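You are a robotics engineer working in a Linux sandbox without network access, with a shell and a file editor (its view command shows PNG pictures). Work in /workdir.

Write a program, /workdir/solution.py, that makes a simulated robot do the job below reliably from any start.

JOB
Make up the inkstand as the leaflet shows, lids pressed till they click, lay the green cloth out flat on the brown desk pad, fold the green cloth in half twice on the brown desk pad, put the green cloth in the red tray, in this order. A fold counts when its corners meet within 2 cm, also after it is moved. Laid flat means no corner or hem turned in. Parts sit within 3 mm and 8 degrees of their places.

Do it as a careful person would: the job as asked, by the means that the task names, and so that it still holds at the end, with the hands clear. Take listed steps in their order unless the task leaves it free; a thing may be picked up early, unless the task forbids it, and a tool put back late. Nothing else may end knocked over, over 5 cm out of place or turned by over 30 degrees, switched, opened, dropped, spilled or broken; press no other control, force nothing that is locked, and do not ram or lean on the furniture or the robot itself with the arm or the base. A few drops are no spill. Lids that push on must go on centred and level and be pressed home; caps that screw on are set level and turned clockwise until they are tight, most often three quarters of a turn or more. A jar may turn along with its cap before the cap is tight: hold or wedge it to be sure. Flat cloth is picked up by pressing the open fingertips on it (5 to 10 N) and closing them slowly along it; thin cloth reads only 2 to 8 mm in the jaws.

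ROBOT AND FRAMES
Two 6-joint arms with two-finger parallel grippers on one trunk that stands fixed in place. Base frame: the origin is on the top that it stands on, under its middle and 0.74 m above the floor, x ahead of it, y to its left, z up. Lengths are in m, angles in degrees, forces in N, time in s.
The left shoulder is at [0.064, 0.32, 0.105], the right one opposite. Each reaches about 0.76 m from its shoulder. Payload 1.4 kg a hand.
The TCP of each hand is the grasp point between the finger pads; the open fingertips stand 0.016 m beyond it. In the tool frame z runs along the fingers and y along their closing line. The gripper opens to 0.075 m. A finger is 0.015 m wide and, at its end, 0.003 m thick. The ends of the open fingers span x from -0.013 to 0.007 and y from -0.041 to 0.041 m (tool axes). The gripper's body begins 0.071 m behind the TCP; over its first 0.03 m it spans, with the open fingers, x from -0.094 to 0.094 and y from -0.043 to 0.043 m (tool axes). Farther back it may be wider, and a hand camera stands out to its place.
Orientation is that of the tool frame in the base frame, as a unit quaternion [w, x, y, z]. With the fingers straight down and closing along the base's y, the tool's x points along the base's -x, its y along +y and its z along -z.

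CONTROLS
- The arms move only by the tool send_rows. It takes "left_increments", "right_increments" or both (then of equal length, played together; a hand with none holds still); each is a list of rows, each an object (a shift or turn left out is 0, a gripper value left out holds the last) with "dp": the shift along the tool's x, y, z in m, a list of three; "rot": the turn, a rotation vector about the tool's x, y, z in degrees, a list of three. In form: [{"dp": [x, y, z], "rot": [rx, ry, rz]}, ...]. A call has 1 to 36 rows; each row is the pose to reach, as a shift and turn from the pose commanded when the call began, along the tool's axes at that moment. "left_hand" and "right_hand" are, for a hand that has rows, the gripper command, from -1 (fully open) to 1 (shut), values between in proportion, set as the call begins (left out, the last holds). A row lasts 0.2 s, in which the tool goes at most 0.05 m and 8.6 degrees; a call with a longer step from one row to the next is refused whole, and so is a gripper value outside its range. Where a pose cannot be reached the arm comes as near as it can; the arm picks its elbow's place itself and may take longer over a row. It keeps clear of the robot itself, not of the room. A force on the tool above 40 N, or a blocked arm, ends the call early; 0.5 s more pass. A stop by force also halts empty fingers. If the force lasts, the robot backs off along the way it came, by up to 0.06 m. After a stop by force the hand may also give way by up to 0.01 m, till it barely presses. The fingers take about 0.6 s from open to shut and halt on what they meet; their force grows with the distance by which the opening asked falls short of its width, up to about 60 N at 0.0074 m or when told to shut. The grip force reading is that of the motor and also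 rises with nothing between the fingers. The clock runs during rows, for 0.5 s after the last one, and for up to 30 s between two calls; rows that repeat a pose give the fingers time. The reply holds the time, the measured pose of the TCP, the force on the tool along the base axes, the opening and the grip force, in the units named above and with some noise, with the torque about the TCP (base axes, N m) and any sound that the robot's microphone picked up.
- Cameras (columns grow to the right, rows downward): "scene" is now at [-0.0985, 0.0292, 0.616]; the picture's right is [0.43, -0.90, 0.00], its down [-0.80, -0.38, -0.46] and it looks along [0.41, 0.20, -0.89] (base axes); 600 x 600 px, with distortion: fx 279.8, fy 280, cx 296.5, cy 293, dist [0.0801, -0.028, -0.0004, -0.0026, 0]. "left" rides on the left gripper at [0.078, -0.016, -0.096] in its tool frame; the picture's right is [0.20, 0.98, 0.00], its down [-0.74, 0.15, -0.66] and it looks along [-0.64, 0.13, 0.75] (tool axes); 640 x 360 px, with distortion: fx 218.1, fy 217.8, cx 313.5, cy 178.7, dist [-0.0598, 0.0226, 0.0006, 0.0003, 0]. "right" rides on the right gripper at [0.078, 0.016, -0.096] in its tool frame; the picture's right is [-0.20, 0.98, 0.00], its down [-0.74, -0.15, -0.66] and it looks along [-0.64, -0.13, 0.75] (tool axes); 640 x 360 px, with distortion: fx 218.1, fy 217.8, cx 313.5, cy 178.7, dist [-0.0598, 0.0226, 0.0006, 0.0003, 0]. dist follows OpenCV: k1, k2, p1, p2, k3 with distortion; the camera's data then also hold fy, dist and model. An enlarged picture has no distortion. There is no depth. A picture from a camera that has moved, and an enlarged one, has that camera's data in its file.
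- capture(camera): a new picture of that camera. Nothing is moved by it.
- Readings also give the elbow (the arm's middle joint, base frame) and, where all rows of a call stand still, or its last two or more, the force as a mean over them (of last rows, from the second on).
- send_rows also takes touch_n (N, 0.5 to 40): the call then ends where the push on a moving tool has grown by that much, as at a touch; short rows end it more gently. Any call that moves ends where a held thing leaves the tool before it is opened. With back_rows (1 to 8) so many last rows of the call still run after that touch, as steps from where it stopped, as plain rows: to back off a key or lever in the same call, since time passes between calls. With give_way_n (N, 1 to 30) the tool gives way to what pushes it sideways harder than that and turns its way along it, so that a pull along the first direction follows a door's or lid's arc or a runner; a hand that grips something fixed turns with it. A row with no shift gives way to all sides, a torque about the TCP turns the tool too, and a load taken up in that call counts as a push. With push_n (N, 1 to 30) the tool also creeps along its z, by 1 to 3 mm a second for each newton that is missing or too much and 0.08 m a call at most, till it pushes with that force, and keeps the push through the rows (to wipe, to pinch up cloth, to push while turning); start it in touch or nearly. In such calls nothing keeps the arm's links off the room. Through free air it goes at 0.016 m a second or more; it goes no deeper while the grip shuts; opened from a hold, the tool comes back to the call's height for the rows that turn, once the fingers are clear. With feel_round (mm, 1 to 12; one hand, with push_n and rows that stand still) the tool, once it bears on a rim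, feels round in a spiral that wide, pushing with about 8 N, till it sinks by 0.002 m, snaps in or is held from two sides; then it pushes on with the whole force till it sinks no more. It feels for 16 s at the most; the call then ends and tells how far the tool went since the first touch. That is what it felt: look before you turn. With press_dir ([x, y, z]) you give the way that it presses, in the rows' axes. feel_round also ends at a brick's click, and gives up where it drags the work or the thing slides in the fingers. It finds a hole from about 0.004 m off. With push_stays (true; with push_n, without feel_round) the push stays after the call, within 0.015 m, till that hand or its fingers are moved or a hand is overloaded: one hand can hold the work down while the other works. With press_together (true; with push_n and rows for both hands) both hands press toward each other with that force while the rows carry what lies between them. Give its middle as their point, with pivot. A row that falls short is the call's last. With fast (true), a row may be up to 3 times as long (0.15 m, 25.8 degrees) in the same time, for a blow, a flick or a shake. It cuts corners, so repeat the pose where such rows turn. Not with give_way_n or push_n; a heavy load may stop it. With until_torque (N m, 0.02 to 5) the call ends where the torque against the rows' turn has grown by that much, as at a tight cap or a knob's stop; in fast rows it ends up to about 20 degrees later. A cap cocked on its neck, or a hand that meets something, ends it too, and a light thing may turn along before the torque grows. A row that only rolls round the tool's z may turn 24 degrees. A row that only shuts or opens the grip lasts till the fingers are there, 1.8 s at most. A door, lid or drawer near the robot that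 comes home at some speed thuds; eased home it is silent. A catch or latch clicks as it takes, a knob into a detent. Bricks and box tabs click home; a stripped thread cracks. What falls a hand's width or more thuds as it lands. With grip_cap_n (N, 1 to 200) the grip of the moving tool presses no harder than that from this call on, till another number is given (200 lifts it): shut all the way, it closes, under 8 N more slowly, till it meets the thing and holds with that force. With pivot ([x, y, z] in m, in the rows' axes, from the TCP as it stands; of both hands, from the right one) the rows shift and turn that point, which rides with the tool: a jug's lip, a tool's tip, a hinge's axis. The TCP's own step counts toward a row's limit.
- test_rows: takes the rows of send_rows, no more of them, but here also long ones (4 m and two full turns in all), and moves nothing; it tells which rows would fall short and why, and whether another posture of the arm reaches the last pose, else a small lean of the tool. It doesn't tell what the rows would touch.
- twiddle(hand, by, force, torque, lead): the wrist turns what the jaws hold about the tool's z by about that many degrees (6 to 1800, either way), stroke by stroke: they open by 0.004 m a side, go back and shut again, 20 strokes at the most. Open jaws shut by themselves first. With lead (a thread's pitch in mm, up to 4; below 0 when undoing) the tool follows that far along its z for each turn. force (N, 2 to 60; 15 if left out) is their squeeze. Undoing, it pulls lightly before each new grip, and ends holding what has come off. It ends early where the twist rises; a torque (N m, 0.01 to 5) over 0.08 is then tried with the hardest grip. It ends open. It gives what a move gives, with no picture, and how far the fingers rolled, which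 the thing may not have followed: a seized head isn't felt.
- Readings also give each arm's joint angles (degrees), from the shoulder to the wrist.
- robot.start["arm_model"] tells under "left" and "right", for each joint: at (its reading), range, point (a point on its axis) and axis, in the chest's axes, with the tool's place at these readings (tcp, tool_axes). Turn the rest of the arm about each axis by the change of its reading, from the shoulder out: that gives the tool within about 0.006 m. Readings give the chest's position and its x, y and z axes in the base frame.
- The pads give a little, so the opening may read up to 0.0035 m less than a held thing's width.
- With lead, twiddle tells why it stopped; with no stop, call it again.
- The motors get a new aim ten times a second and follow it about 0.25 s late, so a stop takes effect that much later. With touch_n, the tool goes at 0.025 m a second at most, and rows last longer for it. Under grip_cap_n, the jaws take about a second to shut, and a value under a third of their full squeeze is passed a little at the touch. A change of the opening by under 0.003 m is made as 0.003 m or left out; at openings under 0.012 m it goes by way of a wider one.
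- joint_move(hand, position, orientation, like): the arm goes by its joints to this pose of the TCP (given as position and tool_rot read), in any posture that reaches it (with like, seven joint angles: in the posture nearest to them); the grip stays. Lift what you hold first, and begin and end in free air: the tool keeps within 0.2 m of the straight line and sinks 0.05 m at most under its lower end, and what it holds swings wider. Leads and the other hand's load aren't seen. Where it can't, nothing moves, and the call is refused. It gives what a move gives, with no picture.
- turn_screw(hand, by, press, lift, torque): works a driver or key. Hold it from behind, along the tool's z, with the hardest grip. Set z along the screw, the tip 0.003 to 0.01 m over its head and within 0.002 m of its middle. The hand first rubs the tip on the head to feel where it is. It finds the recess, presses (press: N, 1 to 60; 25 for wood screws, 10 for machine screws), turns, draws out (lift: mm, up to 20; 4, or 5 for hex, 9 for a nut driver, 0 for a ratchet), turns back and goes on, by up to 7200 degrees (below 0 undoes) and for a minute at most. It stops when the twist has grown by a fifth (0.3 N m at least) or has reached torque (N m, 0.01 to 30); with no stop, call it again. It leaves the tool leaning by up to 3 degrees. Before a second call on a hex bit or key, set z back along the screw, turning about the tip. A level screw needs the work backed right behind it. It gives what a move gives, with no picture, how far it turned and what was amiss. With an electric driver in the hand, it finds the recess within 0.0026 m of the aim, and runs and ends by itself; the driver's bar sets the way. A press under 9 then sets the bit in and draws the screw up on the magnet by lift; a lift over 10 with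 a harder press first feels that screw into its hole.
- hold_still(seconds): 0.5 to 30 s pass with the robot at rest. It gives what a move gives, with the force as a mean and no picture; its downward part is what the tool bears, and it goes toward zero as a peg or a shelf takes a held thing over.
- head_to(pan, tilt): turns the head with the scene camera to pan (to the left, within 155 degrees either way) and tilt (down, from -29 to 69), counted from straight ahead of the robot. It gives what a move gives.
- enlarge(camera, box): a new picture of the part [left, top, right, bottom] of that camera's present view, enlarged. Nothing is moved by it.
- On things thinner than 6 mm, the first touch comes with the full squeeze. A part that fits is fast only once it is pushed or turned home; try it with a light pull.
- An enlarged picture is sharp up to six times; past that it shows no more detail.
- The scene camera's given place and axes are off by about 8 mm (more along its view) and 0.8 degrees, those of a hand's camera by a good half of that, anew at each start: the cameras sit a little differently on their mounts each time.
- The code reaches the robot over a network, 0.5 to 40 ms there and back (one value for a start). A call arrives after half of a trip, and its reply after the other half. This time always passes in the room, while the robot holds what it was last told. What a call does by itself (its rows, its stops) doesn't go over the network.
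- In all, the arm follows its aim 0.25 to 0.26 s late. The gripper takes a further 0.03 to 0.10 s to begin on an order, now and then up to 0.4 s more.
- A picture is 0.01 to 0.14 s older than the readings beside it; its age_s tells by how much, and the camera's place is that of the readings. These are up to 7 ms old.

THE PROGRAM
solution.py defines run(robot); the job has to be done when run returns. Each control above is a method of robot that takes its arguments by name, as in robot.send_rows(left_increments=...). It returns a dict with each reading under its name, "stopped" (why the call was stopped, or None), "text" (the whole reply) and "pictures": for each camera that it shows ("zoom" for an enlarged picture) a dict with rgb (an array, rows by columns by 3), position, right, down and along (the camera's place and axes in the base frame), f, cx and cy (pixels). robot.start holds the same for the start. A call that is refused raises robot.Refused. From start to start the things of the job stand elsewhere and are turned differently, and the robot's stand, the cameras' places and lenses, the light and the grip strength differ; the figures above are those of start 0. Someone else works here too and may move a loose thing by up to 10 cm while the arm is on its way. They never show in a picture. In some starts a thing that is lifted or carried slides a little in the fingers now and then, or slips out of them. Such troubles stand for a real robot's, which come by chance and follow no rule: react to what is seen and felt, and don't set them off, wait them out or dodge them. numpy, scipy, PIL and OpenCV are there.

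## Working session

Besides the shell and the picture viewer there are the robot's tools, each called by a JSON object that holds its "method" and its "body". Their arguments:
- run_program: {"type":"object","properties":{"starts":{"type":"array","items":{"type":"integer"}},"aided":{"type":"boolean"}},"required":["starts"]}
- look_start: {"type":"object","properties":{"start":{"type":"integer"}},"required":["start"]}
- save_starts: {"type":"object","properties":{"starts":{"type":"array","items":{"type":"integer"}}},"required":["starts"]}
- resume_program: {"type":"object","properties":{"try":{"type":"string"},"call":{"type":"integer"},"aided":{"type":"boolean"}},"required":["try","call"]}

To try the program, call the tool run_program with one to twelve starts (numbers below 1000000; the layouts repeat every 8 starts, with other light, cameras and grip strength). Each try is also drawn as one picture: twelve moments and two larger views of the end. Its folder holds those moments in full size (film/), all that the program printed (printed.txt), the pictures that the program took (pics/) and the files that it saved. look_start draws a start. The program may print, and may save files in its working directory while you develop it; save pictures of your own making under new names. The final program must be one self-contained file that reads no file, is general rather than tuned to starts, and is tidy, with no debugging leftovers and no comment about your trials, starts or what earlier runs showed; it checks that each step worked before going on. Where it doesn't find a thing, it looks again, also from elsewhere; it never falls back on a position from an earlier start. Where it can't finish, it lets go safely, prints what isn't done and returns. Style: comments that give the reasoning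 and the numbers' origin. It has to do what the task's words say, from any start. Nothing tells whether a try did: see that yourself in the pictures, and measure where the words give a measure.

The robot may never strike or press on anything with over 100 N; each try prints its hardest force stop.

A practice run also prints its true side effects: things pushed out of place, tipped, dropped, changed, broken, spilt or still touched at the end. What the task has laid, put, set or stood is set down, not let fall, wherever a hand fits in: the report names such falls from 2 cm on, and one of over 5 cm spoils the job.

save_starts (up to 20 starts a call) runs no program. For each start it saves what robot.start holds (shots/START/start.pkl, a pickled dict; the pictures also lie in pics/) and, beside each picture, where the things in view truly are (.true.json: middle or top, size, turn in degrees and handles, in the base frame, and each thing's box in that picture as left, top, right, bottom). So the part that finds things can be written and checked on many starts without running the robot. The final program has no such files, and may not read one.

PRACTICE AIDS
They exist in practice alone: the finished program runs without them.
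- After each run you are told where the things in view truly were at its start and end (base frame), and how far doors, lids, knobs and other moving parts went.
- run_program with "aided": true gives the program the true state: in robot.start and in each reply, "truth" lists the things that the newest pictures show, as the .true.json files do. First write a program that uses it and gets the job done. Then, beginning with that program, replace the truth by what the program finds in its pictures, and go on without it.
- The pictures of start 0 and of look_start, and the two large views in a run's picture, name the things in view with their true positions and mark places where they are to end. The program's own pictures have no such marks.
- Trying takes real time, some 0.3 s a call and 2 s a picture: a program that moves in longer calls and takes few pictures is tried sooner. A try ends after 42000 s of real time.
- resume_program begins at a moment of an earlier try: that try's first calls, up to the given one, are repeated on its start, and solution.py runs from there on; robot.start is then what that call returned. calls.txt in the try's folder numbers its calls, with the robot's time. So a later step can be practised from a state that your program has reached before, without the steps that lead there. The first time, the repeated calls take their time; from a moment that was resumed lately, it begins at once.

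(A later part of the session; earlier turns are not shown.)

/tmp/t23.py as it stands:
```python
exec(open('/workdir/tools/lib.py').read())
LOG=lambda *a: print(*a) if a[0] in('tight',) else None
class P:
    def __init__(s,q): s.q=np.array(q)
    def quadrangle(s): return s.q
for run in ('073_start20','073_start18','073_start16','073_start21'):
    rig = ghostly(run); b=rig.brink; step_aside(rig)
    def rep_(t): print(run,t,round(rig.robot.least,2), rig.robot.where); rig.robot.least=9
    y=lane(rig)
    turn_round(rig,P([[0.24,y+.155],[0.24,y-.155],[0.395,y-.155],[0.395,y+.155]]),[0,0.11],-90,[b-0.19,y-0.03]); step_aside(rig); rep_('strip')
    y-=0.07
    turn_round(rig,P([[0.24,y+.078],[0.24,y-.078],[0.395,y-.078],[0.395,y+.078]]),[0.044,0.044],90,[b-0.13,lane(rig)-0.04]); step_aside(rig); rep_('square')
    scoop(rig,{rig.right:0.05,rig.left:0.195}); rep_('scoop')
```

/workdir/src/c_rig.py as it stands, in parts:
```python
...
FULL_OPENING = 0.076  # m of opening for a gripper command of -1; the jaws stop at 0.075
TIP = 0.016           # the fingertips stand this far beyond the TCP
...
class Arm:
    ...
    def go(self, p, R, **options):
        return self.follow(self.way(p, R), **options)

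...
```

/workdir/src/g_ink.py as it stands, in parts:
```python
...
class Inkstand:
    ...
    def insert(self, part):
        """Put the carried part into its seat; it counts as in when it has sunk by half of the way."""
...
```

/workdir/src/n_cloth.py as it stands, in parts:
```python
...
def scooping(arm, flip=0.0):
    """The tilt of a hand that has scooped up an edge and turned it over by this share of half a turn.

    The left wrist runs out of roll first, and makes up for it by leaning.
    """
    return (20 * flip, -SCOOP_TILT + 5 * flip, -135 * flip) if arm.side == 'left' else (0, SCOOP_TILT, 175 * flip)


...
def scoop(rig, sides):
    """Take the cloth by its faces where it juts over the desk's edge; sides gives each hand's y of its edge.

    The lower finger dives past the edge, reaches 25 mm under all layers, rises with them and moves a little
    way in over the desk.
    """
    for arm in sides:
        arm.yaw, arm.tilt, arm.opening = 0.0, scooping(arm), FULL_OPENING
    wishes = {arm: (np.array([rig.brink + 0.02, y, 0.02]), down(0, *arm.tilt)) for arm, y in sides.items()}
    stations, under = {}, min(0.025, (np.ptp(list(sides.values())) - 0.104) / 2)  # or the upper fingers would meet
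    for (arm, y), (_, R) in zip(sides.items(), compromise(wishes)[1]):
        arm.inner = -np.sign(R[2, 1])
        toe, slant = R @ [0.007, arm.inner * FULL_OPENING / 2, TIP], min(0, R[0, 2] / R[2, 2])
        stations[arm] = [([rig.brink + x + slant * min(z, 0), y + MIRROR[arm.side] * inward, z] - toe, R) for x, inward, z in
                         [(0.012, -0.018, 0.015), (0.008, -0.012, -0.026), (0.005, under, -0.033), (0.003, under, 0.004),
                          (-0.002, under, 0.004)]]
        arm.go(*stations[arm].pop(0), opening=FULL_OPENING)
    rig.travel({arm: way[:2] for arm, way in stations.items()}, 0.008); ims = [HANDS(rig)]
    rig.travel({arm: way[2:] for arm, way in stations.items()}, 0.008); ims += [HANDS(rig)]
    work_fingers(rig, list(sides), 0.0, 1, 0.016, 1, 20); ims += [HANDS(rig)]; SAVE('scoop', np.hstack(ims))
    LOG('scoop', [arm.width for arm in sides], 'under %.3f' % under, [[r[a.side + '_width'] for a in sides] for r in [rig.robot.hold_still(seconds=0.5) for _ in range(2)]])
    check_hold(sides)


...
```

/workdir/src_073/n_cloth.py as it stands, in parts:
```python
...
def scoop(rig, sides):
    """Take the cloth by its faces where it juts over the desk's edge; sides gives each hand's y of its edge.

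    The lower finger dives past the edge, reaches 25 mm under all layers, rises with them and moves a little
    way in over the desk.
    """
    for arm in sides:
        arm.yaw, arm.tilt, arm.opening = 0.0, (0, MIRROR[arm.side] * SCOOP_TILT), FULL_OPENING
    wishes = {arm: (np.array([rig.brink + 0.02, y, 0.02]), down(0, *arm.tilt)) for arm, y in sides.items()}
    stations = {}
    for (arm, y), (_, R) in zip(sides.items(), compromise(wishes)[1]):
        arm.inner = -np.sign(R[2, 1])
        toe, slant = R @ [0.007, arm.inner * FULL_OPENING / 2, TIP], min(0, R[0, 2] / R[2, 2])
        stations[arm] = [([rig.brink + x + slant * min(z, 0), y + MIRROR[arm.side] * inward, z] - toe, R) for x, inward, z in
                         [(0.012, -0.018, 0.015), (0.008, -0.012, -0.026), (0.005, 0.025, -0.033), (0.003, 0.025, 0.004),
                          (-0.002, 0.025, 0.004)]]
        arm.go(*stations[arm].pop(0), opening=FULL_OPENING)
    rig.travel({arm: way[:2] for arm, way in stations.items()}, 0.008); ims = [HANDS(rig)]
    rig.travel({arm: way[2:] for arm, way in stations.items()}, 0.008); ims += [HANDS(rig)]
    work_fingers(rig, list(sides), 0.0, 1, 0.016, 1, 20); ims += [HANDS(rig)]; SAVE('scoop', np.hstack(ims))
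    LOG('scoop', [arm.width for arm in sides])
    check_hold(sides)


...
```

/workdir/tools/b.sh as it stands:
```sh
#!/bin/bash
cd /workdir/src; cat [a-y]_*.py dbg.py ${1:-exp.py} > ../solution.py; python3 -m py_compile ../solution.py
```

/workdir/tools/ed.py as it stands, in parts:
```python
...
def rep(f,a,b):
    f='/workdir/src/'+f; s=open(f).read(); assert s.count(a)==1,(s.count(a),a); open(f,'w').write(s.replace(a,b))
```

```bash
cd /workdir && cat tools/ed.py && python3 - <<'E'
import sys; sys.path.insert(0,'tools')
from ed import *
rep('src/n_cloth.py','''    for arm in sides:
        arm.yaw, arm.tilt, arm.opening = 0.0, scooping(arm), FULL_OPENING
    wishes''','''    opening, under = (np.interp(np.ptp(list(sides.values())), [0.125, 0.15, 0.175], sizes)  # or the upper fingers would meet
                      for sizes in ([0.06, 0.06, FULL_OPENING], [0.013, 0.025, 0.025]))
    for arm in sides:
        arm.yaw, arm.tilt, arm.opening = 0.0, scooping(arm), opening
    wishes''') if 0 else None
E
head -20 tools/ed.py
```

```text
def sub(f,a,b,new):
    f='/workdir/src/'+f; s=open(f).read(); i=s.index(a); j=s.index(b,i+1) if b else len(s); open(f,'w').write(s[:i]+new+s[j:])
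def rep(f,a,b):
    f='/workdir/src/'+f; s=open(f).read(); assert s.count(a)==1,(s.count(a),a); open(f,'w').write(s.replace(a,b))
def sub(f,a,b,new):
    f='/workdir/src/'+f; s=open(f).read(); i=s.index(a); j=s.index(b,i+1) if b else len(s); open(f,'w').write(s[:i]+new+s[j:])
def rep(f,a,b):
    f='/workdir/src/'+f; s=open(f).read(); assert s.count(a)==1,(s.count(a),a); open(f,'w').write(s.replace(a,b))
```

```bash
cd /workdir && python3 - <<'E'
import sys; sys.path.insert(0,'tools')
from ed import *
rep('n_cloth.py','''    for arm in sides:
        arm.yaw, arm.tilt, arm.opening = 0.0, scooping(arm), FULL_OPENING
    wishes''','''    width = np.ptp(list(sides.values()))  # on narrow cloth the upper fingers would meet
    opening, under = np.interp(width, [0.15, 0.18], [0.06, FULL_OPENING]), min(0.025, (width - 0.098) / 2)
    for arm in sides:
        arm.yaw, arm.tilt, arm.opening = 0.0, scooping(arm), opening
    wishes''')
rep('n_cloth.py','''    stations, under = {}, min(0.025, (np.ptp(list(sides.values())) - 0.104) / 2)  # or the upper fingers would meet
''','''    stations = {}
''')
rep('n_cloth.py','arm.inner * FULL_OPENING / 2, TIP]','arm.inner * opening / 2, TIP]')
rep('n_cloth.py','arm.go(*stations[arm].pop(0), opening=FULL_OPENING)','arm.go(*stations[arm].pop(0), opening=opening)')
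E
python3 /tmp/t23.py
```

```text
073_start20 strip 0.66 (['slide', 'lift_off', 'shift', 'carry', 'travel'], 2, 6, 18)
073_start20 square 1.22 (['slide', 'set_down', 'go', 'follow'], 0, 15, 12)
073_start20 scoop 1.22 (['go', 'follow'], 0, 14, 12)
073_start18 strip 0.73 (['slide', 'shift', 'carry', 'travel'], 4, 7, 18)
073_start18 square 1.03 (['slide', 'set_down', 'travel'], 1, 6, 12)
073_start18 scoop 1.13 (['go', 'follow'], 0, 13, 12)
073_start16 strip 0.74 (['slide', 'lift_off', 'shift', 'carry', 'travel'], 3, 6, 18)
073_start16 square 1.0 (['slide', 'set_down', 'travel'], 1, 6, 12)
073_start16 scoop 1.03 (['travel'], 10, 13, 18)
073_start21 strip 0.85 (['slide', 'set_down', 'travel'], 1, 6, 3)
073_start21 square 1.04 (['slide', 'set_down', 'go', 'follow'], 0, 15, 12)
073_start21 scoop 0.64 (['travel'], 4, 8, 18)
```

```bash
cd /workdir && tools/b.sh && cp -r src src_077
```

```text
(no output)
```

{"method": "run_program", "body": {"starts": [24,25,26,27,28,29,30,31,32,33,34,35], "aided": true}}

```text
start 24: the program ran to its end; ended at 176 s after 123 calls; force stops 1, the hardest at 40 N; side effects: ink well1 is still touched; picture: runs/077_start24/film.png
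truly, at the start (base frame, m): inkstand base middle [0.11, 0.538, 0.015], turned 94.0 degrees; inkwell middle [0.278, 0.631, 0.027], turned 97.0 degrees; pen socket middle [0.375, 0.525, 0.022], turned 92.0 degrees; desk pen middle [0.355, 0.474, 0.066], turned 92.0 degrees; inkwell middle [0.35, 0.634, 0.027], turned 88.0 degrees; pen socket middle [0.259, 0.522, 0.022], turned 92.0 degrees; desk pen middle [0.282, 0.474, 0.066], turned 91.0 degrees; sand shaker middle [0.317, 0.524, 0.028], turned 92.0 degrees; inkwell lid middle [0.351, 0.574, 0.015], turned 92.0 degrees; inkwell lid middle [0.279, 0.571, 0.015], turned 92.0 degrees; green cloth middle [0.185, 0.217, 0.025], its own corners [[0.276, 0.157, 0.006], [0.256, 0.236, 0.001], [0.128, 0.3, 0.001], [0.152, 0.144, 0.001]], 18% lying open; brown desk pad top [0.2, 0.215, 0.0], turned 90.0 degrees; red tray inside top [0.235, -0.137, 0.005], turned 90.0 degrees; inkstand leaflet middle [-0.139, 0.569, 0.133], turned 78.0 degrees; red tray middle [0.235, -0.137, 0.011], turned 90.0 degrees; inkstand parts tray middle [0.316, 0.558, 0.019], turned 92.0 degrees
truly, at the end (base frame, m): inkstand base middle [0.11, 0.538, 0.015], turned 94.0 degrees; inkwell middle [0.113, 0.49, 0.034], turned 94.0 degrees; pen socket middle [0.375, 0.525, 0.022], turned 92.0 degrees; desk pen middle [0.355, 0.474, 0.066], turned 92.0 degrees; inkwell middle [0.107, 0.587, 0.034], turned 94.0 degrees; pen socket middle [0.259, 0.522, 0.022], turned 92.0 degrees; desk pen middle [0.282, 0.474, 0.066], turned 91.0 degrees; sand shaker middle [0.317, 0.524, 0.028], turned 92.0 degrees; inkwell lid middle [0.351, 0.574, 0.015], turned 92.0 degrees; inkwell lid middle [0.107, 0.586, 0.056], turned 160.0 degrees; green cloth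 middle [0.185, 0.217, 0.025], its own corners [[0.276, 0.157, 0.006], [0.256, 0.236, 0.001], [0.128, 0.3, 0.001], [0.152, 0.144, 0.001]], 18% lying open; brown desk pad top [0.2, 0.215, 0.0], turned 90.0 degrees; red tray inside top [0.235, -0.137, 0.005], turned 90.0 degrees; inkstand parts tray middle [0.316, 0.558, 0.019], turned 92.0 degrees; red tray middle [0.235, -0.137, 0.011], turned 90.0 degrees; inkstand leaflet middle [-0.139, 0.569, 0.133], turned 78.0 degrees

start 25: the program ran to its end; ended at 327 s after 220 calls; force stops 0; side effects: none; picture: runs/077_start25/film.png
truly, at the start (base frame, m): inkstand base middle [0.113, 0.559, 0.015], turned 86.0 degrees; inkwell middle [0.294, 0.633, 0.027], turned 88.0 degrees; pen socket middle [0.374, 0.513, 0.022], turned 83.0 degrees; desk pen middle [0.346, 0.465, 0.066], turned 83.0 degrees; inkwell middle [0.366, 0.624, 0.027], turned 79.0 degrees; pen socket middle [0.26, 0.527, 0.022], turned 83.0 degrees; desk pen middle [0.275, 0.474, 0.066], turned 83.0 degrees; sand shaker middle [0.317, 0.52, 0.028], turned 83.0 degrees; inkwell lid middle [0.358, 0.564, 0.015], turned 83.0 degrees; inkwell lid middle [0.287, 0.573, 0.015], turned 83.0 degrees; green cloth middle [0.185, 0.217, 0.025], its own corners [[0.276, 0.157, 0.006], [0.256, 0.236, 0.001], [0.128, 0.3, 0.001], [0.152, 0.144, 0.001]], 18% lying open; brown desk pad top [0.2, 0.215, 0.0], turned 90.0 degrees; red tray inside top [0.264, -0.156, 0.005], turned 95.0 degrees; red tray middle [0.264, -0.156, 0.011], turned 95.0 degrees; inkstand parts tray middle [0.321, 0.554, 0.019], turned 83.0 degrees; inkstand leaflet middle [-0.153, 0.447, 0.133], turned 82.0 degrees
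truly, at the end (base frame, m): inkstand base middle [0.113, 0.559, 0.015], turned 86.0 degrees; inkwell middle [0.111, 0.511, 0.034], turned 86.0 degrees; pen socket middle [0.119, 0.658, 0.029], turned 89.0 degrees; desk pen middle [0.107, 0.461, 0.079], turned 138.0 degrees; inkwell middle [0.116, 0.607, 0.034], turned 86.0 degrees; pen socket middle [0.107, 0.461, 0.029], turned 129.0 degrees; desk pen middle [0.12, 0.655, 0.079], turned 121.0 degrees; sand shaker middle [0.114, 0.559, 0.035], turned 90.0 degrees; inkwell lid middle [0.111, 0.511, 0.056], turned 168.0 degrees; inkwell lid middle [0.116, 0.607, 0.056], turned 152.0 degrees; green cloth middle [0.185, 0.217, 0.025], its own corners [[0.276, 0.157, 0.006], [0.256, 0.236, 0.001], [0.128, 0.3, 0.001], [0.152, 0.144, 0.001]], 18% lying open; brown desk pad top [0.2, 0.215, 0.0], turned 90.0 degrees; red tray inside top [0.264, -0.156, 0.005], turned 95.0 degrees; red tray middle [0.264, -0.156, 0.011], turned 95.0 degrees; inkstand parts tray middle [0.321, 0.554, 0.019], turned 83.0 degrees

start 26: the program ran to its end; ended at 96 s after 68 calls; force stops 0; side effects: none; picture: runs/077_start26/film.png
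truly, at the start (base frame, m): inkstand base middle [0.108, 0.549, 0.015], turned 91.0 degrees; inkwell middle [0.267, 0.623, 0.027], turned 97.0 degrees; pen socket middle [0.364, 0.516, 0.022], turned 92.0 degrees; desk pen middle [0.344, 0.465, 0.066], turned 92.0 degrees; inkwell middle [0.339, 0.625, 0.027], turned 88.0 degrees; pen socket middle [0.249, 0.513, 0.022], turned 92.0 degrees; desk pen middle [0.272, 0.463, 0.066], turned 92.0 degrees; sand shaker middle [0.307, 0.515, 0.028], turned 92.0 degrees; inkwell lid middle [0.341, 0.565, 0.015], turned 92.0 degrees; inkwell lid middle [0.269, 0.563, 0.015], turned 92.0 degrees; green cloth middle [0.185, 0.217, 0.025], its own corners [[0.276, 0.157, 0.006], [0.256, 0.236, 0.001], [0.128, 0.3, 0.001], [0.152, 0.144, 0.001]], 18% lying open; brown desk pad top [0.2, 0.215, 0.0], turned 90.0 degrees; red tray inside top [0.275, -0.128, 0.005], turned 69.0 degrees; red tray middle [0.275, -0.128, 0.011], turned 69.0 degrees; inkstand leaflet middle [-0.145, 0.495, 0.133], turned 89.0 degrees; inkstand parts tray middle [0.306, 0.549, 0.019], turned 92.0 degrees
truly, at the end (base frame, m): inkstand base middle [0.108, 0.549, 0.015], turned 91.0 degrees; inkwell middle [0.267, 0.623, 0.027], turned 97.0 degrees; pen socket middle [0.364, 0.516, 0.022], turned 92.0 degrees; desk pen middle [0.344, 0.465, 0.066], turned 92.0 degrees; inkwell middle [0.345, 0.624, 0.027], turned 91.0 degrees; pen socket middle [0.249, 0.513, 0.022], turned 92.0 degrees; desk pen middle [0.272, 0.463, 0.066], turned 92.0 degrees; sand shaker middle [0.307, 0.515, 0.028], turned 92.0 degrees; inkwell lid middle [0.341, 0.565, 0.015], turned 92.0 degrees; inkwell lid middle [0.269, 0.563, 0.015], turned 92.0 degrees; green cloth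 middle [0.185, 0.217, 0.025], its own corners [[0.276, 0.157, 0.006], [0.256, 0.236, 0.001], [0.128, 0.3, 0.001], [0.152, 0.144, 0.001]], 18% lying open; brown desk pad top [0.2, 0.215, 0.0], turned 90.0 degrees; red tray inside top [0.275, -0.128, 0.005], turned 69.0 degrees; inkstand parts tray middle [0.306, 0.549, 0.019], turned 92.0 degrees; red tray middle [0.275, -0.128, 0.011], turned 69.0 degrees

start 27: the program ran to its end; ended at 125 s after 89 calls; force stops 0; side effects: none; picture: runs/077_start27/film.png
truly, at the start (base frame, m): inkstand base middle [0.092, 0.551, 0.015], turned 105.0 degrees; inkwell middle [0.281, 0.644, 0.027], turned 92.0 degrees; pen socket middle [0.368, 0.53, 0.022], turned 87.0 degrees; desk pen middle [0.344, 0.481, 0.066], turned 87.0 degrees; inkwell middle [0.353, 0.64, 0.027], turned 83.0 degrees; pen socket middle [0.253, 0.537, 0.022], turned 87.0 degrees; desk pen middle [0.272, 0.485, 0.066], turned 87.0 degrees; sand shaker middle [0.311, 0.534, 0.028], turned 87.0 degrees; inkwell lid middle [0.349, 0.581, 0.015], turned 87.0 degrees; inkwell lid middle [0.278, 0.584, 0.015], turned 87.0 degrees; green cloth middle [0.185, 0.217, 0.025], its own corners [[0.276, 0.157, 0.006], [0.256, 0.236, 0.001], [0.128, 0.3, 0.001], [0.152, 0.144, 0.001]], 18% lying open; brown desk pad top [0.2, 0.215, 0.0], turned 90.0 degrees; red tray inside top [0.245, -0.132, 0.005], turned 84.0 degrees; inkstand parts tray middle [0.313, 0.568, 0.019], turned 87.0 degrees; red tray middle [0.245, -0.132, 0.011], turned 84.0 degrees; inkstand leaflet middle [-0.14, 0.514, 0.133], turned 88.0 degrees
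truly, at the end (base frame, m): inkstand base middle [0.092, 0.551, 0.015], turned 105.0 degrees; inkwell middle [0.281, 0.645, 0.027], turned 93.0 degrees; pen socket middle [0.368, 0.53, 0.022], turned 87.0 degrees; desk pen middle [0.344, 0.481, 0.066], turned 87.0 degrees; inkwell middle [0.08, 0.596, 0.034], turned 105.0 degrees; pen socket middle [0.253, 0.537, 0.022], turned 87.0 degrees; desk pen middle [0.272, 0.485, 0.066], turned 87.0 degrees; sand shaker middle [0.311, 0.534, 0.028], turned 87.0 degrees; inkwell lid middle [0.349, 0.581, 0.015], turned 87.0 degrees; inkwell lid middle [0.278, 0.584, 0.015], turned 87.0 degrees; green cloth middle [0.185, 0.217, 0.025], its own corners [[0.276, 0.157, 0.006], [0.256, 0.236, 0.001], [0.128, 0.3, 0.001], [0.152, 0.144, 0.001]], 18% lying open; brown desk pad top [0.2, 0.215, 0.0], turned 90.0 degrees; red tray inside top [0.245, -0.132, 0.005], turned 84.0 degrees; inkstand parts tray middle [0.313, 0.568, 0.019], turned 87.0 degrees; red tray middle [0.245, -0.132, 0.011], turned 84.0 degrees; inkstand leaflet middle [-0.14, 0.514, 0.133], turned 88.0 degrees

start 28: the program ran to its end; ended at 337 s after 224 calls; force stops 0; side effects: none; picture: runs/077_start28/film.png
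truly, at the start (base frame, m): inkstand base middle [0.097, 0.565, 0.015], turned 79.0 degrees; inkwell middle [0.264, 0.61, 0.027], turned 95.0 degrees; pen socket middle [0.358, 0.501, 0.022], turned 90.0 degrees; desk pen middle [0.336, 0.45, 0.066], turned 90.0 degrees; inkwell middle [0.336, 0.61, 0.027], turned 86.0 degrees; pen socket middle [0.242, 0.501, 0.022], turned 90.0 degrees; desk pen middle [0.264, 0.45, 0.066], turned 90.0 degrees; sand shaker middle [0.3, 0.501, 0.028], turned 90.0 degrees; inkwell lid middle [0.336, 0.55, 0.015], turned 90.0 degrees; inkwell lid middle [0.264, 0.55, 0.015], turned 90.0 degrees; green cloth middle [0.185, 0.217, 0.025], its own corners [[0.276, 0.157, 0.006], [0.256, 0.236, 0.001], [0.128, 0.3, 0.001], [0.152, 0.144, 0.001]], 18% lying open; brown desk pad top [0.2, 0.215, 0.0], turned 90.0 degrees; red tray inside top [0.287, -0.12, 0.005], turned 97.0 degrees; red tray middle [0.287, -0.12, 0.011], turned 97.0 degrees; inkstand leaflet middle [-0.144, 0.504, 0.133], turned 88.0 degrees; inkstand parts tray middle [0.3, 0.535, 0.019], turned 90.0 degrees
truly, at the end (base frame, m): inkstand base middle [0.097, 0.565, 0.015], turned 79.0 degrees; inkwell middle [0.087, 0.518, 0.034], turned 79.0 degrees; pen socket middle [0.115, 0.662, 0.029], turned 87.0 degrees; desk pen middle [0.076, 0.469, 0.079], turned 157.0 degrees; inkwell middle [0.105, 0.612, 0.034], turned 79.0 degrees; pen socket middle [0.079, 0.468, 0.029], turned 128.0 degrees; desk pen middle [0.116, 0.662, 0.079], turned 135.0 degrees; sand shaker middle [0.096, 0.564, 0.035], turned 92.0 degrees; inkwell lid middle [0.105, 0.612, 0.056], turned 139.0 degrees; inkwell lid middle [0.087, 0.518, 0.056], turned 162.0 degrees; green cloth middle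 [0.185, 0.217, 0.025], its own corners [[0.276, 0.157, 0.006], [0.256, 0.236, 0.001], [0.128, 0.3, 0.001], [0.152, 0.144, 0.001]], 18% lying open; brown desk pad top [0.2, 0.215, 0.0], turned 90.0 degrees; red tray inside top [0.287, -0.12, 0.005], turned 97.0 degrees; inkstand parts tray middle [0.3, 0.535, 0.019], turned 90.0 degrees; red tray middle [0.287, -0.12, 0.011], turned 97.0 degrees

start 29: the program ran to its end; ended at 118 s after 85 calls; force stops 0; side effects: none; picture: runs/077_start29/film.png
truly, at the start (base frame, m): inkstand base middle [0.112, 0.537, 0.015], turned 93.0 degrees; inkwell middle [0.264, 0.61, 0.027], turned 95.0 degrees; pen socket middle [0.358, 0.501, 0.022], turned 90.0 degrees; desk pen middle [0.336, 0.45, 0.066], turned 90.0 degrees; inkwell middle [0.336, 0.61, 0.027], turned 86.0 degrees; pen socket middle [0.242, 0.501, 0.022], turned 90.0 degrees; desk pen middle [0.264, 0.45, 0.066], turned 90.0 degrees; sand shaker middle [0.3, 0.501, 0.028], turned 90.0 degrees; inkwell lid middle [0.336, 0.55, 0.015], turned 90.0 degrees; inkwell lid middle [0.264, 0.55, 0.015], turned 90.0 degrees; green cloth middle [0.185, 0.217, 0.025], its own corners [[0.276, 0.157, 0.006], [0.256, 0.236, 0.001], [0.128, 0.3, 0.001], [0.152, 0.144, 0.001]], 18% lying open; brown desk pad top [0.2, 0.215, 0.0], turned 90.0 degrees; red tray inside top [0.273, -0.152, 0.005], turned 83.0 degrees; inkstand parts tray middle [0.3, 0.535, 0.019], turned 90.0 degrees; red tray middle [0.273, -0.152, 0.011], turned 83.0 degrees; inkstand leaflet middle [-0.114, 0.584, 0.133], turned 88.0 degrees
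truly, at the end (base frame, m): inkstand base middle [0.112, 0.537, 0.015], turned 93.0 degrees; inkwell middle [0.264, 0.61, 0.027], turned 95.0 degrees; pen socket middle [0.358, 0.501, 0.022], turned 90.0 degrees; desk pen middle [0.336, 0.45, 0.066], turned 90.0 degrees; inkwell middle [0.362, 0.595, 0.027], turned 86.0 degrees; desk pen middle [0.264, 0.45, 0.066], turned 90.0 degrees; sand shaker middle [0.3, 0.501, 0.028], turned 90.0 degrees; inkwell lid middle [0.336, 0.55, 0.015], turned 90.0 degrees; inkwell lid middle [0.264, 0.55, 0.015], turned 90.0 degrees; green cloth middle [0.185, 0.217, 0.025], its own corners [[0.276, 0.157, 0.006], [0.256, 0.236, 0.001], [0.128, 0.3, 0.001], [0.152, 0.144, 0.001]], 18% lying open; brown desk pad top [0.2, 0.215, 0.0], turned 90.0 degrees; red tray inside top [0.273, -0.152, 0.005], turned 83.0 degrees; inkstand parts tray middle [0.3, 0.535, 0.019], turned 90.0 degrees; red tray middle [0.273, -0.152, 0.011], turned 83.0 degrees; inkstand leaflet middle [-0.114, 0.584, 0.133], turned 88.0 degrees

start 30: the program ran to its end; ended at 333 s after 227 calls; force stops 0; side effects: none; picture: runs/077_start30/film.png
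truly, at the start (base frame, m): inkstand base middle [0.123, 0.567, 0.015], turned 90.0 degrees; inkwell middle [0.281, 0.623, 0.027], turned 93.0 degrees; pen socket middle [0.371, 0.512, 0.022], turned 88.0 degrees; desk pen middle [0.348, 0.461, 0.066], turned 88.0 degrees; inkwell middle [0.353, 0.621, 0.027], turned 84.0 degrees; pen socket middle [0.256, 0.515, 0.022], turned 88.0 degrees; desk pen middle [0.276, 0.463, 0.066], turned 88.0 degrees; sand shaker middle [0.314, 0.513, 0.028], turned 88.0 degrees; inkwell lid middle [0.351, 0.561, 0.015], turned 88.0 degrees; inkwell lid middle [0.279, 0.563, 0.015], turned 88.0 degrees; green cloth middle [0.185, 0.217, 0.025], its own corners [[0.276, 0.157, 0.006], [0.256, 0.236, 0.001], [0.128, 0.3, 0.001], [0.152, 0.144, 0.001]], 18% lying open; brown desk pad top [0.2, 0.215, 0.0], turned 90.0 degrees; red tray inside top [0.269, -0.143, 0.005], turned 74.0 degrees; inkstand parts tray middle [0.315, 0.547, 0.019], turned 88.0 degrees; red tray middle [0.269, -0.143, 0.011], turned 74.0 degrees; inkstand leaflet middle [-0.158, 0.525, 0.133], turned 80.0 degrees
truly, at the end (base frame, m): inkstand base middle [0.123, 0.567, 0.015], turned 90.0 degrees; inkwell middle [0.123, 0.518, 0.034], turned 91.0 degrees; pen socket middle [0.122, 0.665, 0.029], turned 85.0 degrees; desk pen middle [0.123, 0.469, 0.079], turned 132.0 degrees; inkwell middle [0.123, 0.614, 0.034], turned 90.0 degrees; pen socket middle [0.124, 0.468, 0.029], turned 119.0 degrees; desk pen middle [0.124, 0.663, 0.079], turned 132.0 degrees; sand shaker middle [0.123, 0.567, 0.035], turned 86.0 degrees; inkwell lid middle [0.123, 0.614, 0.056], turned 118.0 degrees; inkwell lid middle [0.123, 0.518, 0.056], turned 114.0 degrees; green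 cloth middle [0.185, 0.217, 0.025], its own corners [[0.276, 0.157, 0.006], [0.256, 0.236, 0.001], [0.128, 0.3, 0.001], [0.152, 0.144, 0.001]], 18% lying open; brown desk pad top [0.2, 0.215, 0.0], turned 90.0 degrees; red tray inside top [0.269, -0.143, 0.005], turned 74.0 degrees; red tray middle [0.269, -0.143, 0.011], turned 74.0 degrees; inkstand parts tray middle [0.315, 0.545, 0.019], turned 89.0 degrees

start 31: the program ran to its end; ended at 342 s after 227 calls; force stops 0; side effects: none; picture: runs/077_start31/film.png
truly, at the start (base frame, m): inkstand base middle [0.102, 0.561, 0.015], turned 79.0 degrees; inkwell middle [0.264, 0.61, 0.027], turned 95.0 degrees; pen socket middle [0.358, 0.501, 0.022], turned 90.0 degrees; desk pen middle [0.336, 0.45, 0.066], turned 90.0 degrees; inkwell middle [0.336, 0.61, 0.027], turned 86.0 degrees; pen socket middle [0.242, 0.501, 0.022], turned 90.0 degrees; desk pen middle [0.264, 0.45, 0.066], turned 90.0 degrees; sand shaker middle [0.3, 0.501, 0.028], turned 90.0 degrees; inkwell lid middle [0.336, 0.55, 0.015], turned 90.0 degrees; inkwell lid middle [0.264, 0.55, 0.015], turned 90.0 degrees; green cloth middle [0.185, 0.217, 0.025], its own corners [[0.276, 0.157, 0.006], [0.256, 0.236, 0.001], [0.128, 0.3, 0.001], [0.152, 0.144, 0.001]], 18% lying open; brown desk pad top [0.2, 0.215, 0.0], turned 90.0 degrees; red tray inside top [0.303, -0.144, 0.005], turned 93.0 degrees; red tray middle [0.303, -0.144, 0.011], turned 93.0 degrees; inkstand parts tray middle [0.3, 0.535, 0.019], turned 90.0 degrees; inkstand leaflet middle [-0.151, 0.446, 0.133], turned 94.0 degrees
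truly, at the end (base frame, m): inkstand base middle [0.102, 0.561, 0.015], turned 79.0 degrees; inkwell middle [0.092, 0.514, 0.034], turned 79.0 degrees; pen socket middle [0.084, 0.465, 0.029], turned 99.0 degrees; desk pen middle [0.084, 0.467, 0.079], turned 154.0 degrees; inkwell middle [0.111, 0.608, 0.034], turned 79.0 degrees; pen socket middle [0.121, 0.658, 0.029], turned 104.0 degrees; desk pen middle [0.121, 0.656, 0.079], turned 134.0 degrees; sand shaker middle [0.103, 0.561, 0.035], turned 91.0 degrees; inkwell lid middle [0.111, 0.608, 0.056], turned 139.0 degrees; inkwell lid middle [0.092, 0.514, 0.056], turned 161.0 degrees; green cloth middle [0.185, 0.217, 0.025], its own corners [[0.276, 0.157, 0.006], [0.256, 0.236, 0.001], [0.128, 0.3, 0.001], [0.152, 0.144, 0.001]], 18% lying open; brown desk pad top [0.2, 0.215, 0.0], turned 90.0 degrees; red tray inside top [0.303, -0.144, 0.005], turned 93.0 degrees; red tray middle [0.303, -0.144, 0.011], turned 93.0 degrees; inkstand parts tray middle [0.3, 0.535, 0.019], turned 90.0 degrees

start 32: the program ran to its end; ended at 93 s after 68 calls; force stops 0; side effects: none; picture: runs/077_start32/film.png
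truly, at the start (base frame, m): inkstand base middle [0.11, 0.538, 0.015], turned 94.0 degrees; inkwell middle [0.278, 0.631, 0.027], turned 97.0 degrees; pen socket middle [0.374, 0.525, 0.022], turned 92.0 degrees; desk pen middle [0.354, 0.474, 0.066], turned 92.0 degrees; inkwell middle [0.349, 0.634, 0.027], turned 88.0 degrees; pen socket middle [0.259, 0.522, 0.022], turned 92.0 degrees; desk pen middle [0.285, 0.473, 0.066], turned 91.0 degrees; sand shaker middle [0.317, 0.524, 0.028], turned 92.0 degrees; inkwell lid middle [0.351, 0.574, 0.015], turned 92.0 degrees; inkwell lid middle [0.279, 0.571, 0.015], turned 92.0 degrees; green cloth middle [0.185, 0.217, 0.025], its own corners [[0.276, 0.157, 0.006], [0.256, 0.236, 0.001], [0.128, 0.3, 0.001], [0.152, 0.144, 0.001]], 18% lying open; brown desk pad top [0.2, 0.215, 0.0], turned 90.0 degrees; red tray inside top [0.235, -0.137, 0.005], turned 90.0 degrees; inkstand leaflet middle [-0.139, 0.569, 0.133], turned 78.0 degrees; red tray middle [0.235, -0.137, 0.011], turned 90.0 degrees; inkstand parts tray middle [0.316, 0.558, 0.019], turned 92.0 degrees
truly, at the end (base frame, m): inkstand base middle [0.11, 0.538, 0.015], turned 94.0 degrees; inkwell middle [0.278, 0.631, 0.027], turned 97.0 degrees; pen socket middle [0.374, 0.525, 0.022], turned 92.0 degrees; desk pen middle [0.354, 0.474, 0.066], turned 92.0 degrees; inkwell middle [0.347, 0.633, 0.027], turned 87.0 degrees; desk pen middle [0.285, 0.473, 0.066], turned 91.0 degrees; sand shaker middle [0.317, 0.524, 0.028], turned 92.0 degrees; inkwell lid middle [0.351, 0.574, 0.015], turned 92.0 degrees; inkwell lid middle [0.279, 0.571, 0.015], turned 92.0 degrees; green cloth middle [0.185, 0.217, 0.025], its own corners [[0.276, 0.157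, 0.006], [0.256, 0.236, 0.001], [0.128, 0.3, 0.001], [0.152, 0.144, 0.001]], 18% lying open; brown desk pad top [0.2, 0.215, 0.0], turned 90.0 degrees; red tray inside top [0.235, -0.137, 0.005], turned 90.0 degrees; inkstand parts tray middle [0.316, 0.558, 0.019], turned 92.0 degrees; red tray middle [0.235, -0.137, 0.011], turned 90.0 degrees

start 33: the program ran to its end; ended at 169 s after 119 calls; force stops 1, the hardest at 40 N; side effects: ink well1 is still touched; ink lid1 is still touched; picture: runs/077_start33/film.png
truly, at the start (base frame, m): inkstand base middle [0.113, 0.559, 0.015], turned 86.0 degrees; inkwell middle [0.294, 0.633, 0.027], turned 88.0 degrees; pen socket middle [0.374, 0.513, 0.022], turned 83.0 degrees; desk pen middle [0.346, 0.465, 0.066], turned 83.0 degrees; inkwell middle [0.366, 0.624, 0.027], turned 79.0 degrees; pen socket middle [0.26, 0.527, 0.022], turned 83.0 degrees; desk pen middle [0.275, 0.474, 0.066], turned 83.0 degrees; sand shaker middle [0.317, 0.52, 0.028], turned 83.0 degrees; inkwell lid middle [0.358, 0.564, 0.015], turned 83.0 degrees; inkwell lid middle [0.287, 0.573, 0.015], turned 83.0 degrees; green cloth middle [0.185, 0.217, 0.025], its own corners [[0.276, 0.157, 0.006], [0.256, 0.236, 0.001], [0.128, 0.3, 0.001], [0.152, 0.144, 0.001]], 18% lying open; brown desk pad top [0.2, 0.215, 0.0], turned 90.0 degrees; red tray inside top [0.264, -0.156, 0.005], turned 95.0 degrees; red tray middle [0.264, -0.156, 0.011], turned 95.0 degrees; inkstand parts tray middle [0.321, 0.554, 0.019], turned 83.0 degrees; inkstand leaflet middle [-0.153, 0.447, 0.133], turned 82.0 degrees
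truly, at the end (base frame, m): inkstand base middle [0.113, 0.559, 0.015], turned 86.0 degrees; inkwell middle [0.11, 0.511, 0.034], turned 85.0 degrees; pen socket middle [0.374, 0.513, 0.022], turned 83.0 degrees; desk pen middle [0.346, 0.465, 0.066], turned 83.0 degrees; inkwell middle [0.115, 0.607, 0.035], turned 86.0 degrees; pen socket middle [0.26, 0.527, 0.022], turned 83.0 degrees; desk pen middle [0.275, 0.474, 0.066], turned 83.0 degrees; sand shaker middle [0.317, 0.52, 0.028], turned 83.0 degrees; inkwell lid middle [0.358, 0.564, 0.015], turned 83.0 degrees; inkwell lid middle [0.112, 0.607, 0.057], turned 152.0 degrees; green cloth middle [0.185, 0.217, 0.025], its own corners [[0.276, 0.157, 0.006], [0.256, 0.236, 0.001], [0.128, 0.3, 0.001], [0.152, 0.144, 0.001]], 18% lying open; brown desk pad top [0.2, 0.215, 0.0], turned 90.0 degrees; red tray inside top [0.264, -0.156, 0.005], turned 95.0 degrees; red tray middle [0.264, -0.156, 0.011], turned 95.0 degrees; inkstand parts tray middle [0.321, 0.554, 0.019], turned 83.0 degrees; inkstand leaflet middle [-0.153, 0.447, 0.133], turned 82.0 degrees

start 34: the program ran to its end; ended at 340 s after 231 calls; force stops 0; side effects: none; picture: runs/077_start34/film.png
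truly, at the start (base frame, m): inkstand base middle [0.108, 0.549, 0.015], turned 91.0 degrees; inkwell middle [0.267, 0.623, 0.027], turned 97.0 degrees; pen socket middle [0.364, 0.516, 0.022], turned 92.0 degrees; desk pen middle [0.344, 0.465, 0.066], turned 92.0 degrees; inkwell middle [0.339, 0.625, 0.027], turned 88.0 degrees; pen socket middle [0.249, 0.513, 0.022], turned 92.0 degrees; desk pen middle [0.272, 0.463, 0.066], turned 92.0 degrees; sand shaker middle [0.307, 0.515, 0.028], turned 92.0 degrees; inkwell lid middle [0.341, 0.565, 0.015], turned 92.0 degrees; inkwell lid middle [0.269, 0.563, 0.015], turned 92.0 degrees; green cloth middle [0.185, 0.217, 0.025], its own corners [[0.276, 0.157, 0.006], [0.256, 0.236, 0.001], [0.128, 0.3, 0.001], [0.152, 0.144, 0.001]], 18% lying open; brown desk pad top [0.2, 0.215, 0.0], turned 90.0 degrees; red tray inside top [0.275, -0.128, 0.005], turned 69.0 degrees; red tray middle [0.275, -0.128, 0.011], turned 69.0 degrees; inkstand leaflet middle [-0.145, 0.495, 0.133], turned 89.0 degrees; inkstand parts tray middle [0.306, 0.549, 0.019], turned 92.0 degrees
truly, at the end (base frame, m): inkstand base middle [0.108, 0.549, 0.015], turned 91.0 degrees; inkwell middle [0.11, 0.501, 0.034], turned 92.0 degrees; pen socket middle [0.106, 0.648, 0.029], turned 97.0 degrees; desk pen middle [0.111, 0.454, 0.079], turned 151.0 degrees; inkwell middle [0.107, 0.596, 0.034], turned 91.0 degrees; pen socket middle [0.111, 0.451, 0.029], turned 135.0 degrees; desk pen middle [0.108, 0.645, 0.079], turned 136.0 degrees; sand shaker middle [0.108, 0.548, 0.035], turned 89.0 degrees; inkwell lid middle [0.107, 0.596, 0.056], turned 119.0 degrees; inkwell lid middle [0.11, 0.501, 0.056], turned 116.0 degrees; green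 cloth middle [0.185, 0.217, 0.025], its own corners [[0.276, 0.157, 0.006], [0.256, 0.236, 0.001], [0.128, 0.3, 0.001], [0.152, 0.144, 0.001]], 18% lying open; brown desk pad top [0.2, 0.215, 0.0], turned 90.0 degrees; red tray inside top [0.275, -0.128, 0.005], turned 69.0 degrees; red tray middle [0.275, -0.128, 0.011], turned 69.0 degrees; inkstand parts tray middle [0.306, 0.549, 0.019], turned 92.0 degrees

start 35: the program ran to its end; ended at 330 s after 219 calls; force stops 0; side effects: none; picture: runs/077_start35/film.png
truly, at the start (base frame, m): inkstand base middle [0.092, 0.551, 0.015], turned 105.0 degrees; inkwell middle [0.281, 0.644, 0.027], turned 92.0 degrees; pen socket middle [0.368, 0.53, 0.022], turned 87.0 degrees; desk pen middle [0.344, 0.481, 0.066], turned 87.0 degrees; inkwell middle [0.353, 0.64, 0.027], turned 83.0 degrees; pen socket middle [0.253, 0.537, 0.022], turned 87.0 degrees; desk pen middle [0.272, 0.485, 0.066], turned 87.0 degrees; sand shaker middle [0.311, 0.534, 0.028], turned 87.0 degrees; inkwell lid middle [0.349, 0.581, 0.015], turned 87.0 degrees; inkwell lid middle [0.278, 0.584, 0.015], turned 87.0 degrees; green cloth middle [0.185, 0.217, 0.025], its own corners [[0.276, 0.157, 0.006], [0.256, 0.236, 0.001], [0.128, 0.3, 0.001], [0.152, 0.144, 0.001]], 18% lying open; brown desk pad top [0.2, 0.215, 0.0], turned 90.0 degrees; red tray inside top [0.245, -0.132, 0.005], turned 84.0 degrees; inkstand parts tray middle [0.313, 0.568, 0.019], turned 87.0 degrees; red tray middle [0.245, -0.132, 0.011], turned 84.0 degrees; inkstand leaflet middle [-0.14, 0.514, 0.133], turned 88.0 degrees
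truly, at the end (base frame, m): inkstand base middle [0.092, 0.551, 0.015], turned 105.0 degrees; inkwell middle [0.106, 0.504, 0.034], turned 105.0 degrees; pen socket middle [0.067, 0.646, 0.029], turned 104.0 degrees; desk pen middle [0.119, 0.455, 0.079], turned 144.0 degrees; inkwell middle [0.079, 0.597, 0.034], turned 105.0 degrees; pen socket middle [0.118, 0.456, 0.029], turned 125.0 degrees; desk pen middle [0.067, 0.646, 0.079], turned 134.0 degrees; sand shaker middle [0.092, 0.55, 0.035], turned 103.0 degrees; inkwell lid middle [0.079, 0.597, 0.056], turned 168.0 degrees; inkwell lid middle [0.106, 0.504, 0.056], turned 151.0 degrees; green cloth middle [0.185, 0.217, 0.025], its own corners [[0.276, 0.157, 0.006], [0.256, 0.236, 0.001], [0.128, 0.3, 0.001], [0.152, 0.144, 0.001]], 18% lying open; brown desk pad top [0.2, 0.215, 0.0], turned 90.0 degrees; red tray inside top [0.245, -0.132, 0.005], turned 84.0 degrees; inkstand parts tray middle [0.313, 0.568, 0.019], turned 87.0 degrees; red tray middle [0.245, -0.132, 0.011], turned 84.0 degrees
```

```bash
cd /workdir; for s in 24 25 26 27 28 29 30 31 32 33 34 35; do echo "== $s: $(cat runs/077_start$s/printed.txt | cut -c1-220)"; grep -E "TROUBLE|FAILED" runs/077_start$s/log.txt | cut -c1-220; done
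```

```text
== 24: 
[123 176s] FAILED PicklingError("Can't pickle <class '<run_path>.Part'>: import of module '<run_path>' failed") [('main', 2319), ('do_job', 2293), ('make_up', 1540), ('MARK', 2367)]
== 25: 
[220 327s] FAILED PicklingError("Can't pickle <class '<run_path>.Part'>: import of module '<run_path>' failed") [('main', 2319), ('do_job', 2295), ('MARK', 2367)]
== 26: 
[68 96s] FAILED PicklingError("Can't pickle <class '<run_path>.Part'>: import of module '<run_path>' failed") [('main', 2319), ('do_job', 2293), ('make_up', 1540), ('MARK', 2367)]
== 27: 
[89 125s] FAILED PicklingError("Can't pickle <class '<run_path>.Part'>: import of module '<run_path>' failed") [('main', 2319), ('do_job', 2293), ('make_up', 1540), ('MARK', 2367)]
== 28: 
[224 337s] FAILED PicklingError("Can't pickle <class '<run_path>.Part'>: import of module '<run_path>' failed") [('main', 2319), ('do_job', 2295), ('MARK', 2367)]
== 29: 
[85 118s] FAILED PicklingError("Can't pickle <class '<run_path>.Part'>: import of module '<run_path>' failed") [('main', 2319), ('do_job', 2293), ('make_up', 1540), ('MARK', 2367)]
== 30: 
[227 333s] FAILED PicklingError("Can't pickle <class '<run_path>.Part'>: import of module '<run_path>' failed") [('main', 2319), ('do_job', 2295), ('MARK', 2367)]
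== 31: 
[227 342s] FAILED PicklingError("Can't pickle <class '<run_path>.Part'>: import of module '<run_path>' failed") [('main', 2319), ('do_job', 2295), ('MARK', 2367)]
== 32: 
[68 93s] FAILED PicklingError("Can't pickle <class '<run_path>.Part'>: import of module '<run_path>' failed") [('main', 2319), ('do_job', 2293), ('make_up', 1540), ('MARK', 2367)]
== 33: 
[119 169s] FAILED PicklingError("Can't pickle <class '<run_path>.Part'>: import of module '<run_path>' failed") [('main', 2319), ('do_job', 2293), ('make_up', 1540), ('MARK', 2367)]
== 34: 
[231 340s] FAILED PicklingError("Can't pickle <class '<run_path>.Part'>: import of module '<run_path>' failed") [('main', 2319), ('do_job', 2295), ('MARK', 2367)]
== 35: 
[219 330s] FAILED PicklingError("Can't pickle <class '<run_path>.Part'>: import of module '<run_path>' failed") [('main', 2319), ('do_job', 2295), ('MARK', 2367)]
```

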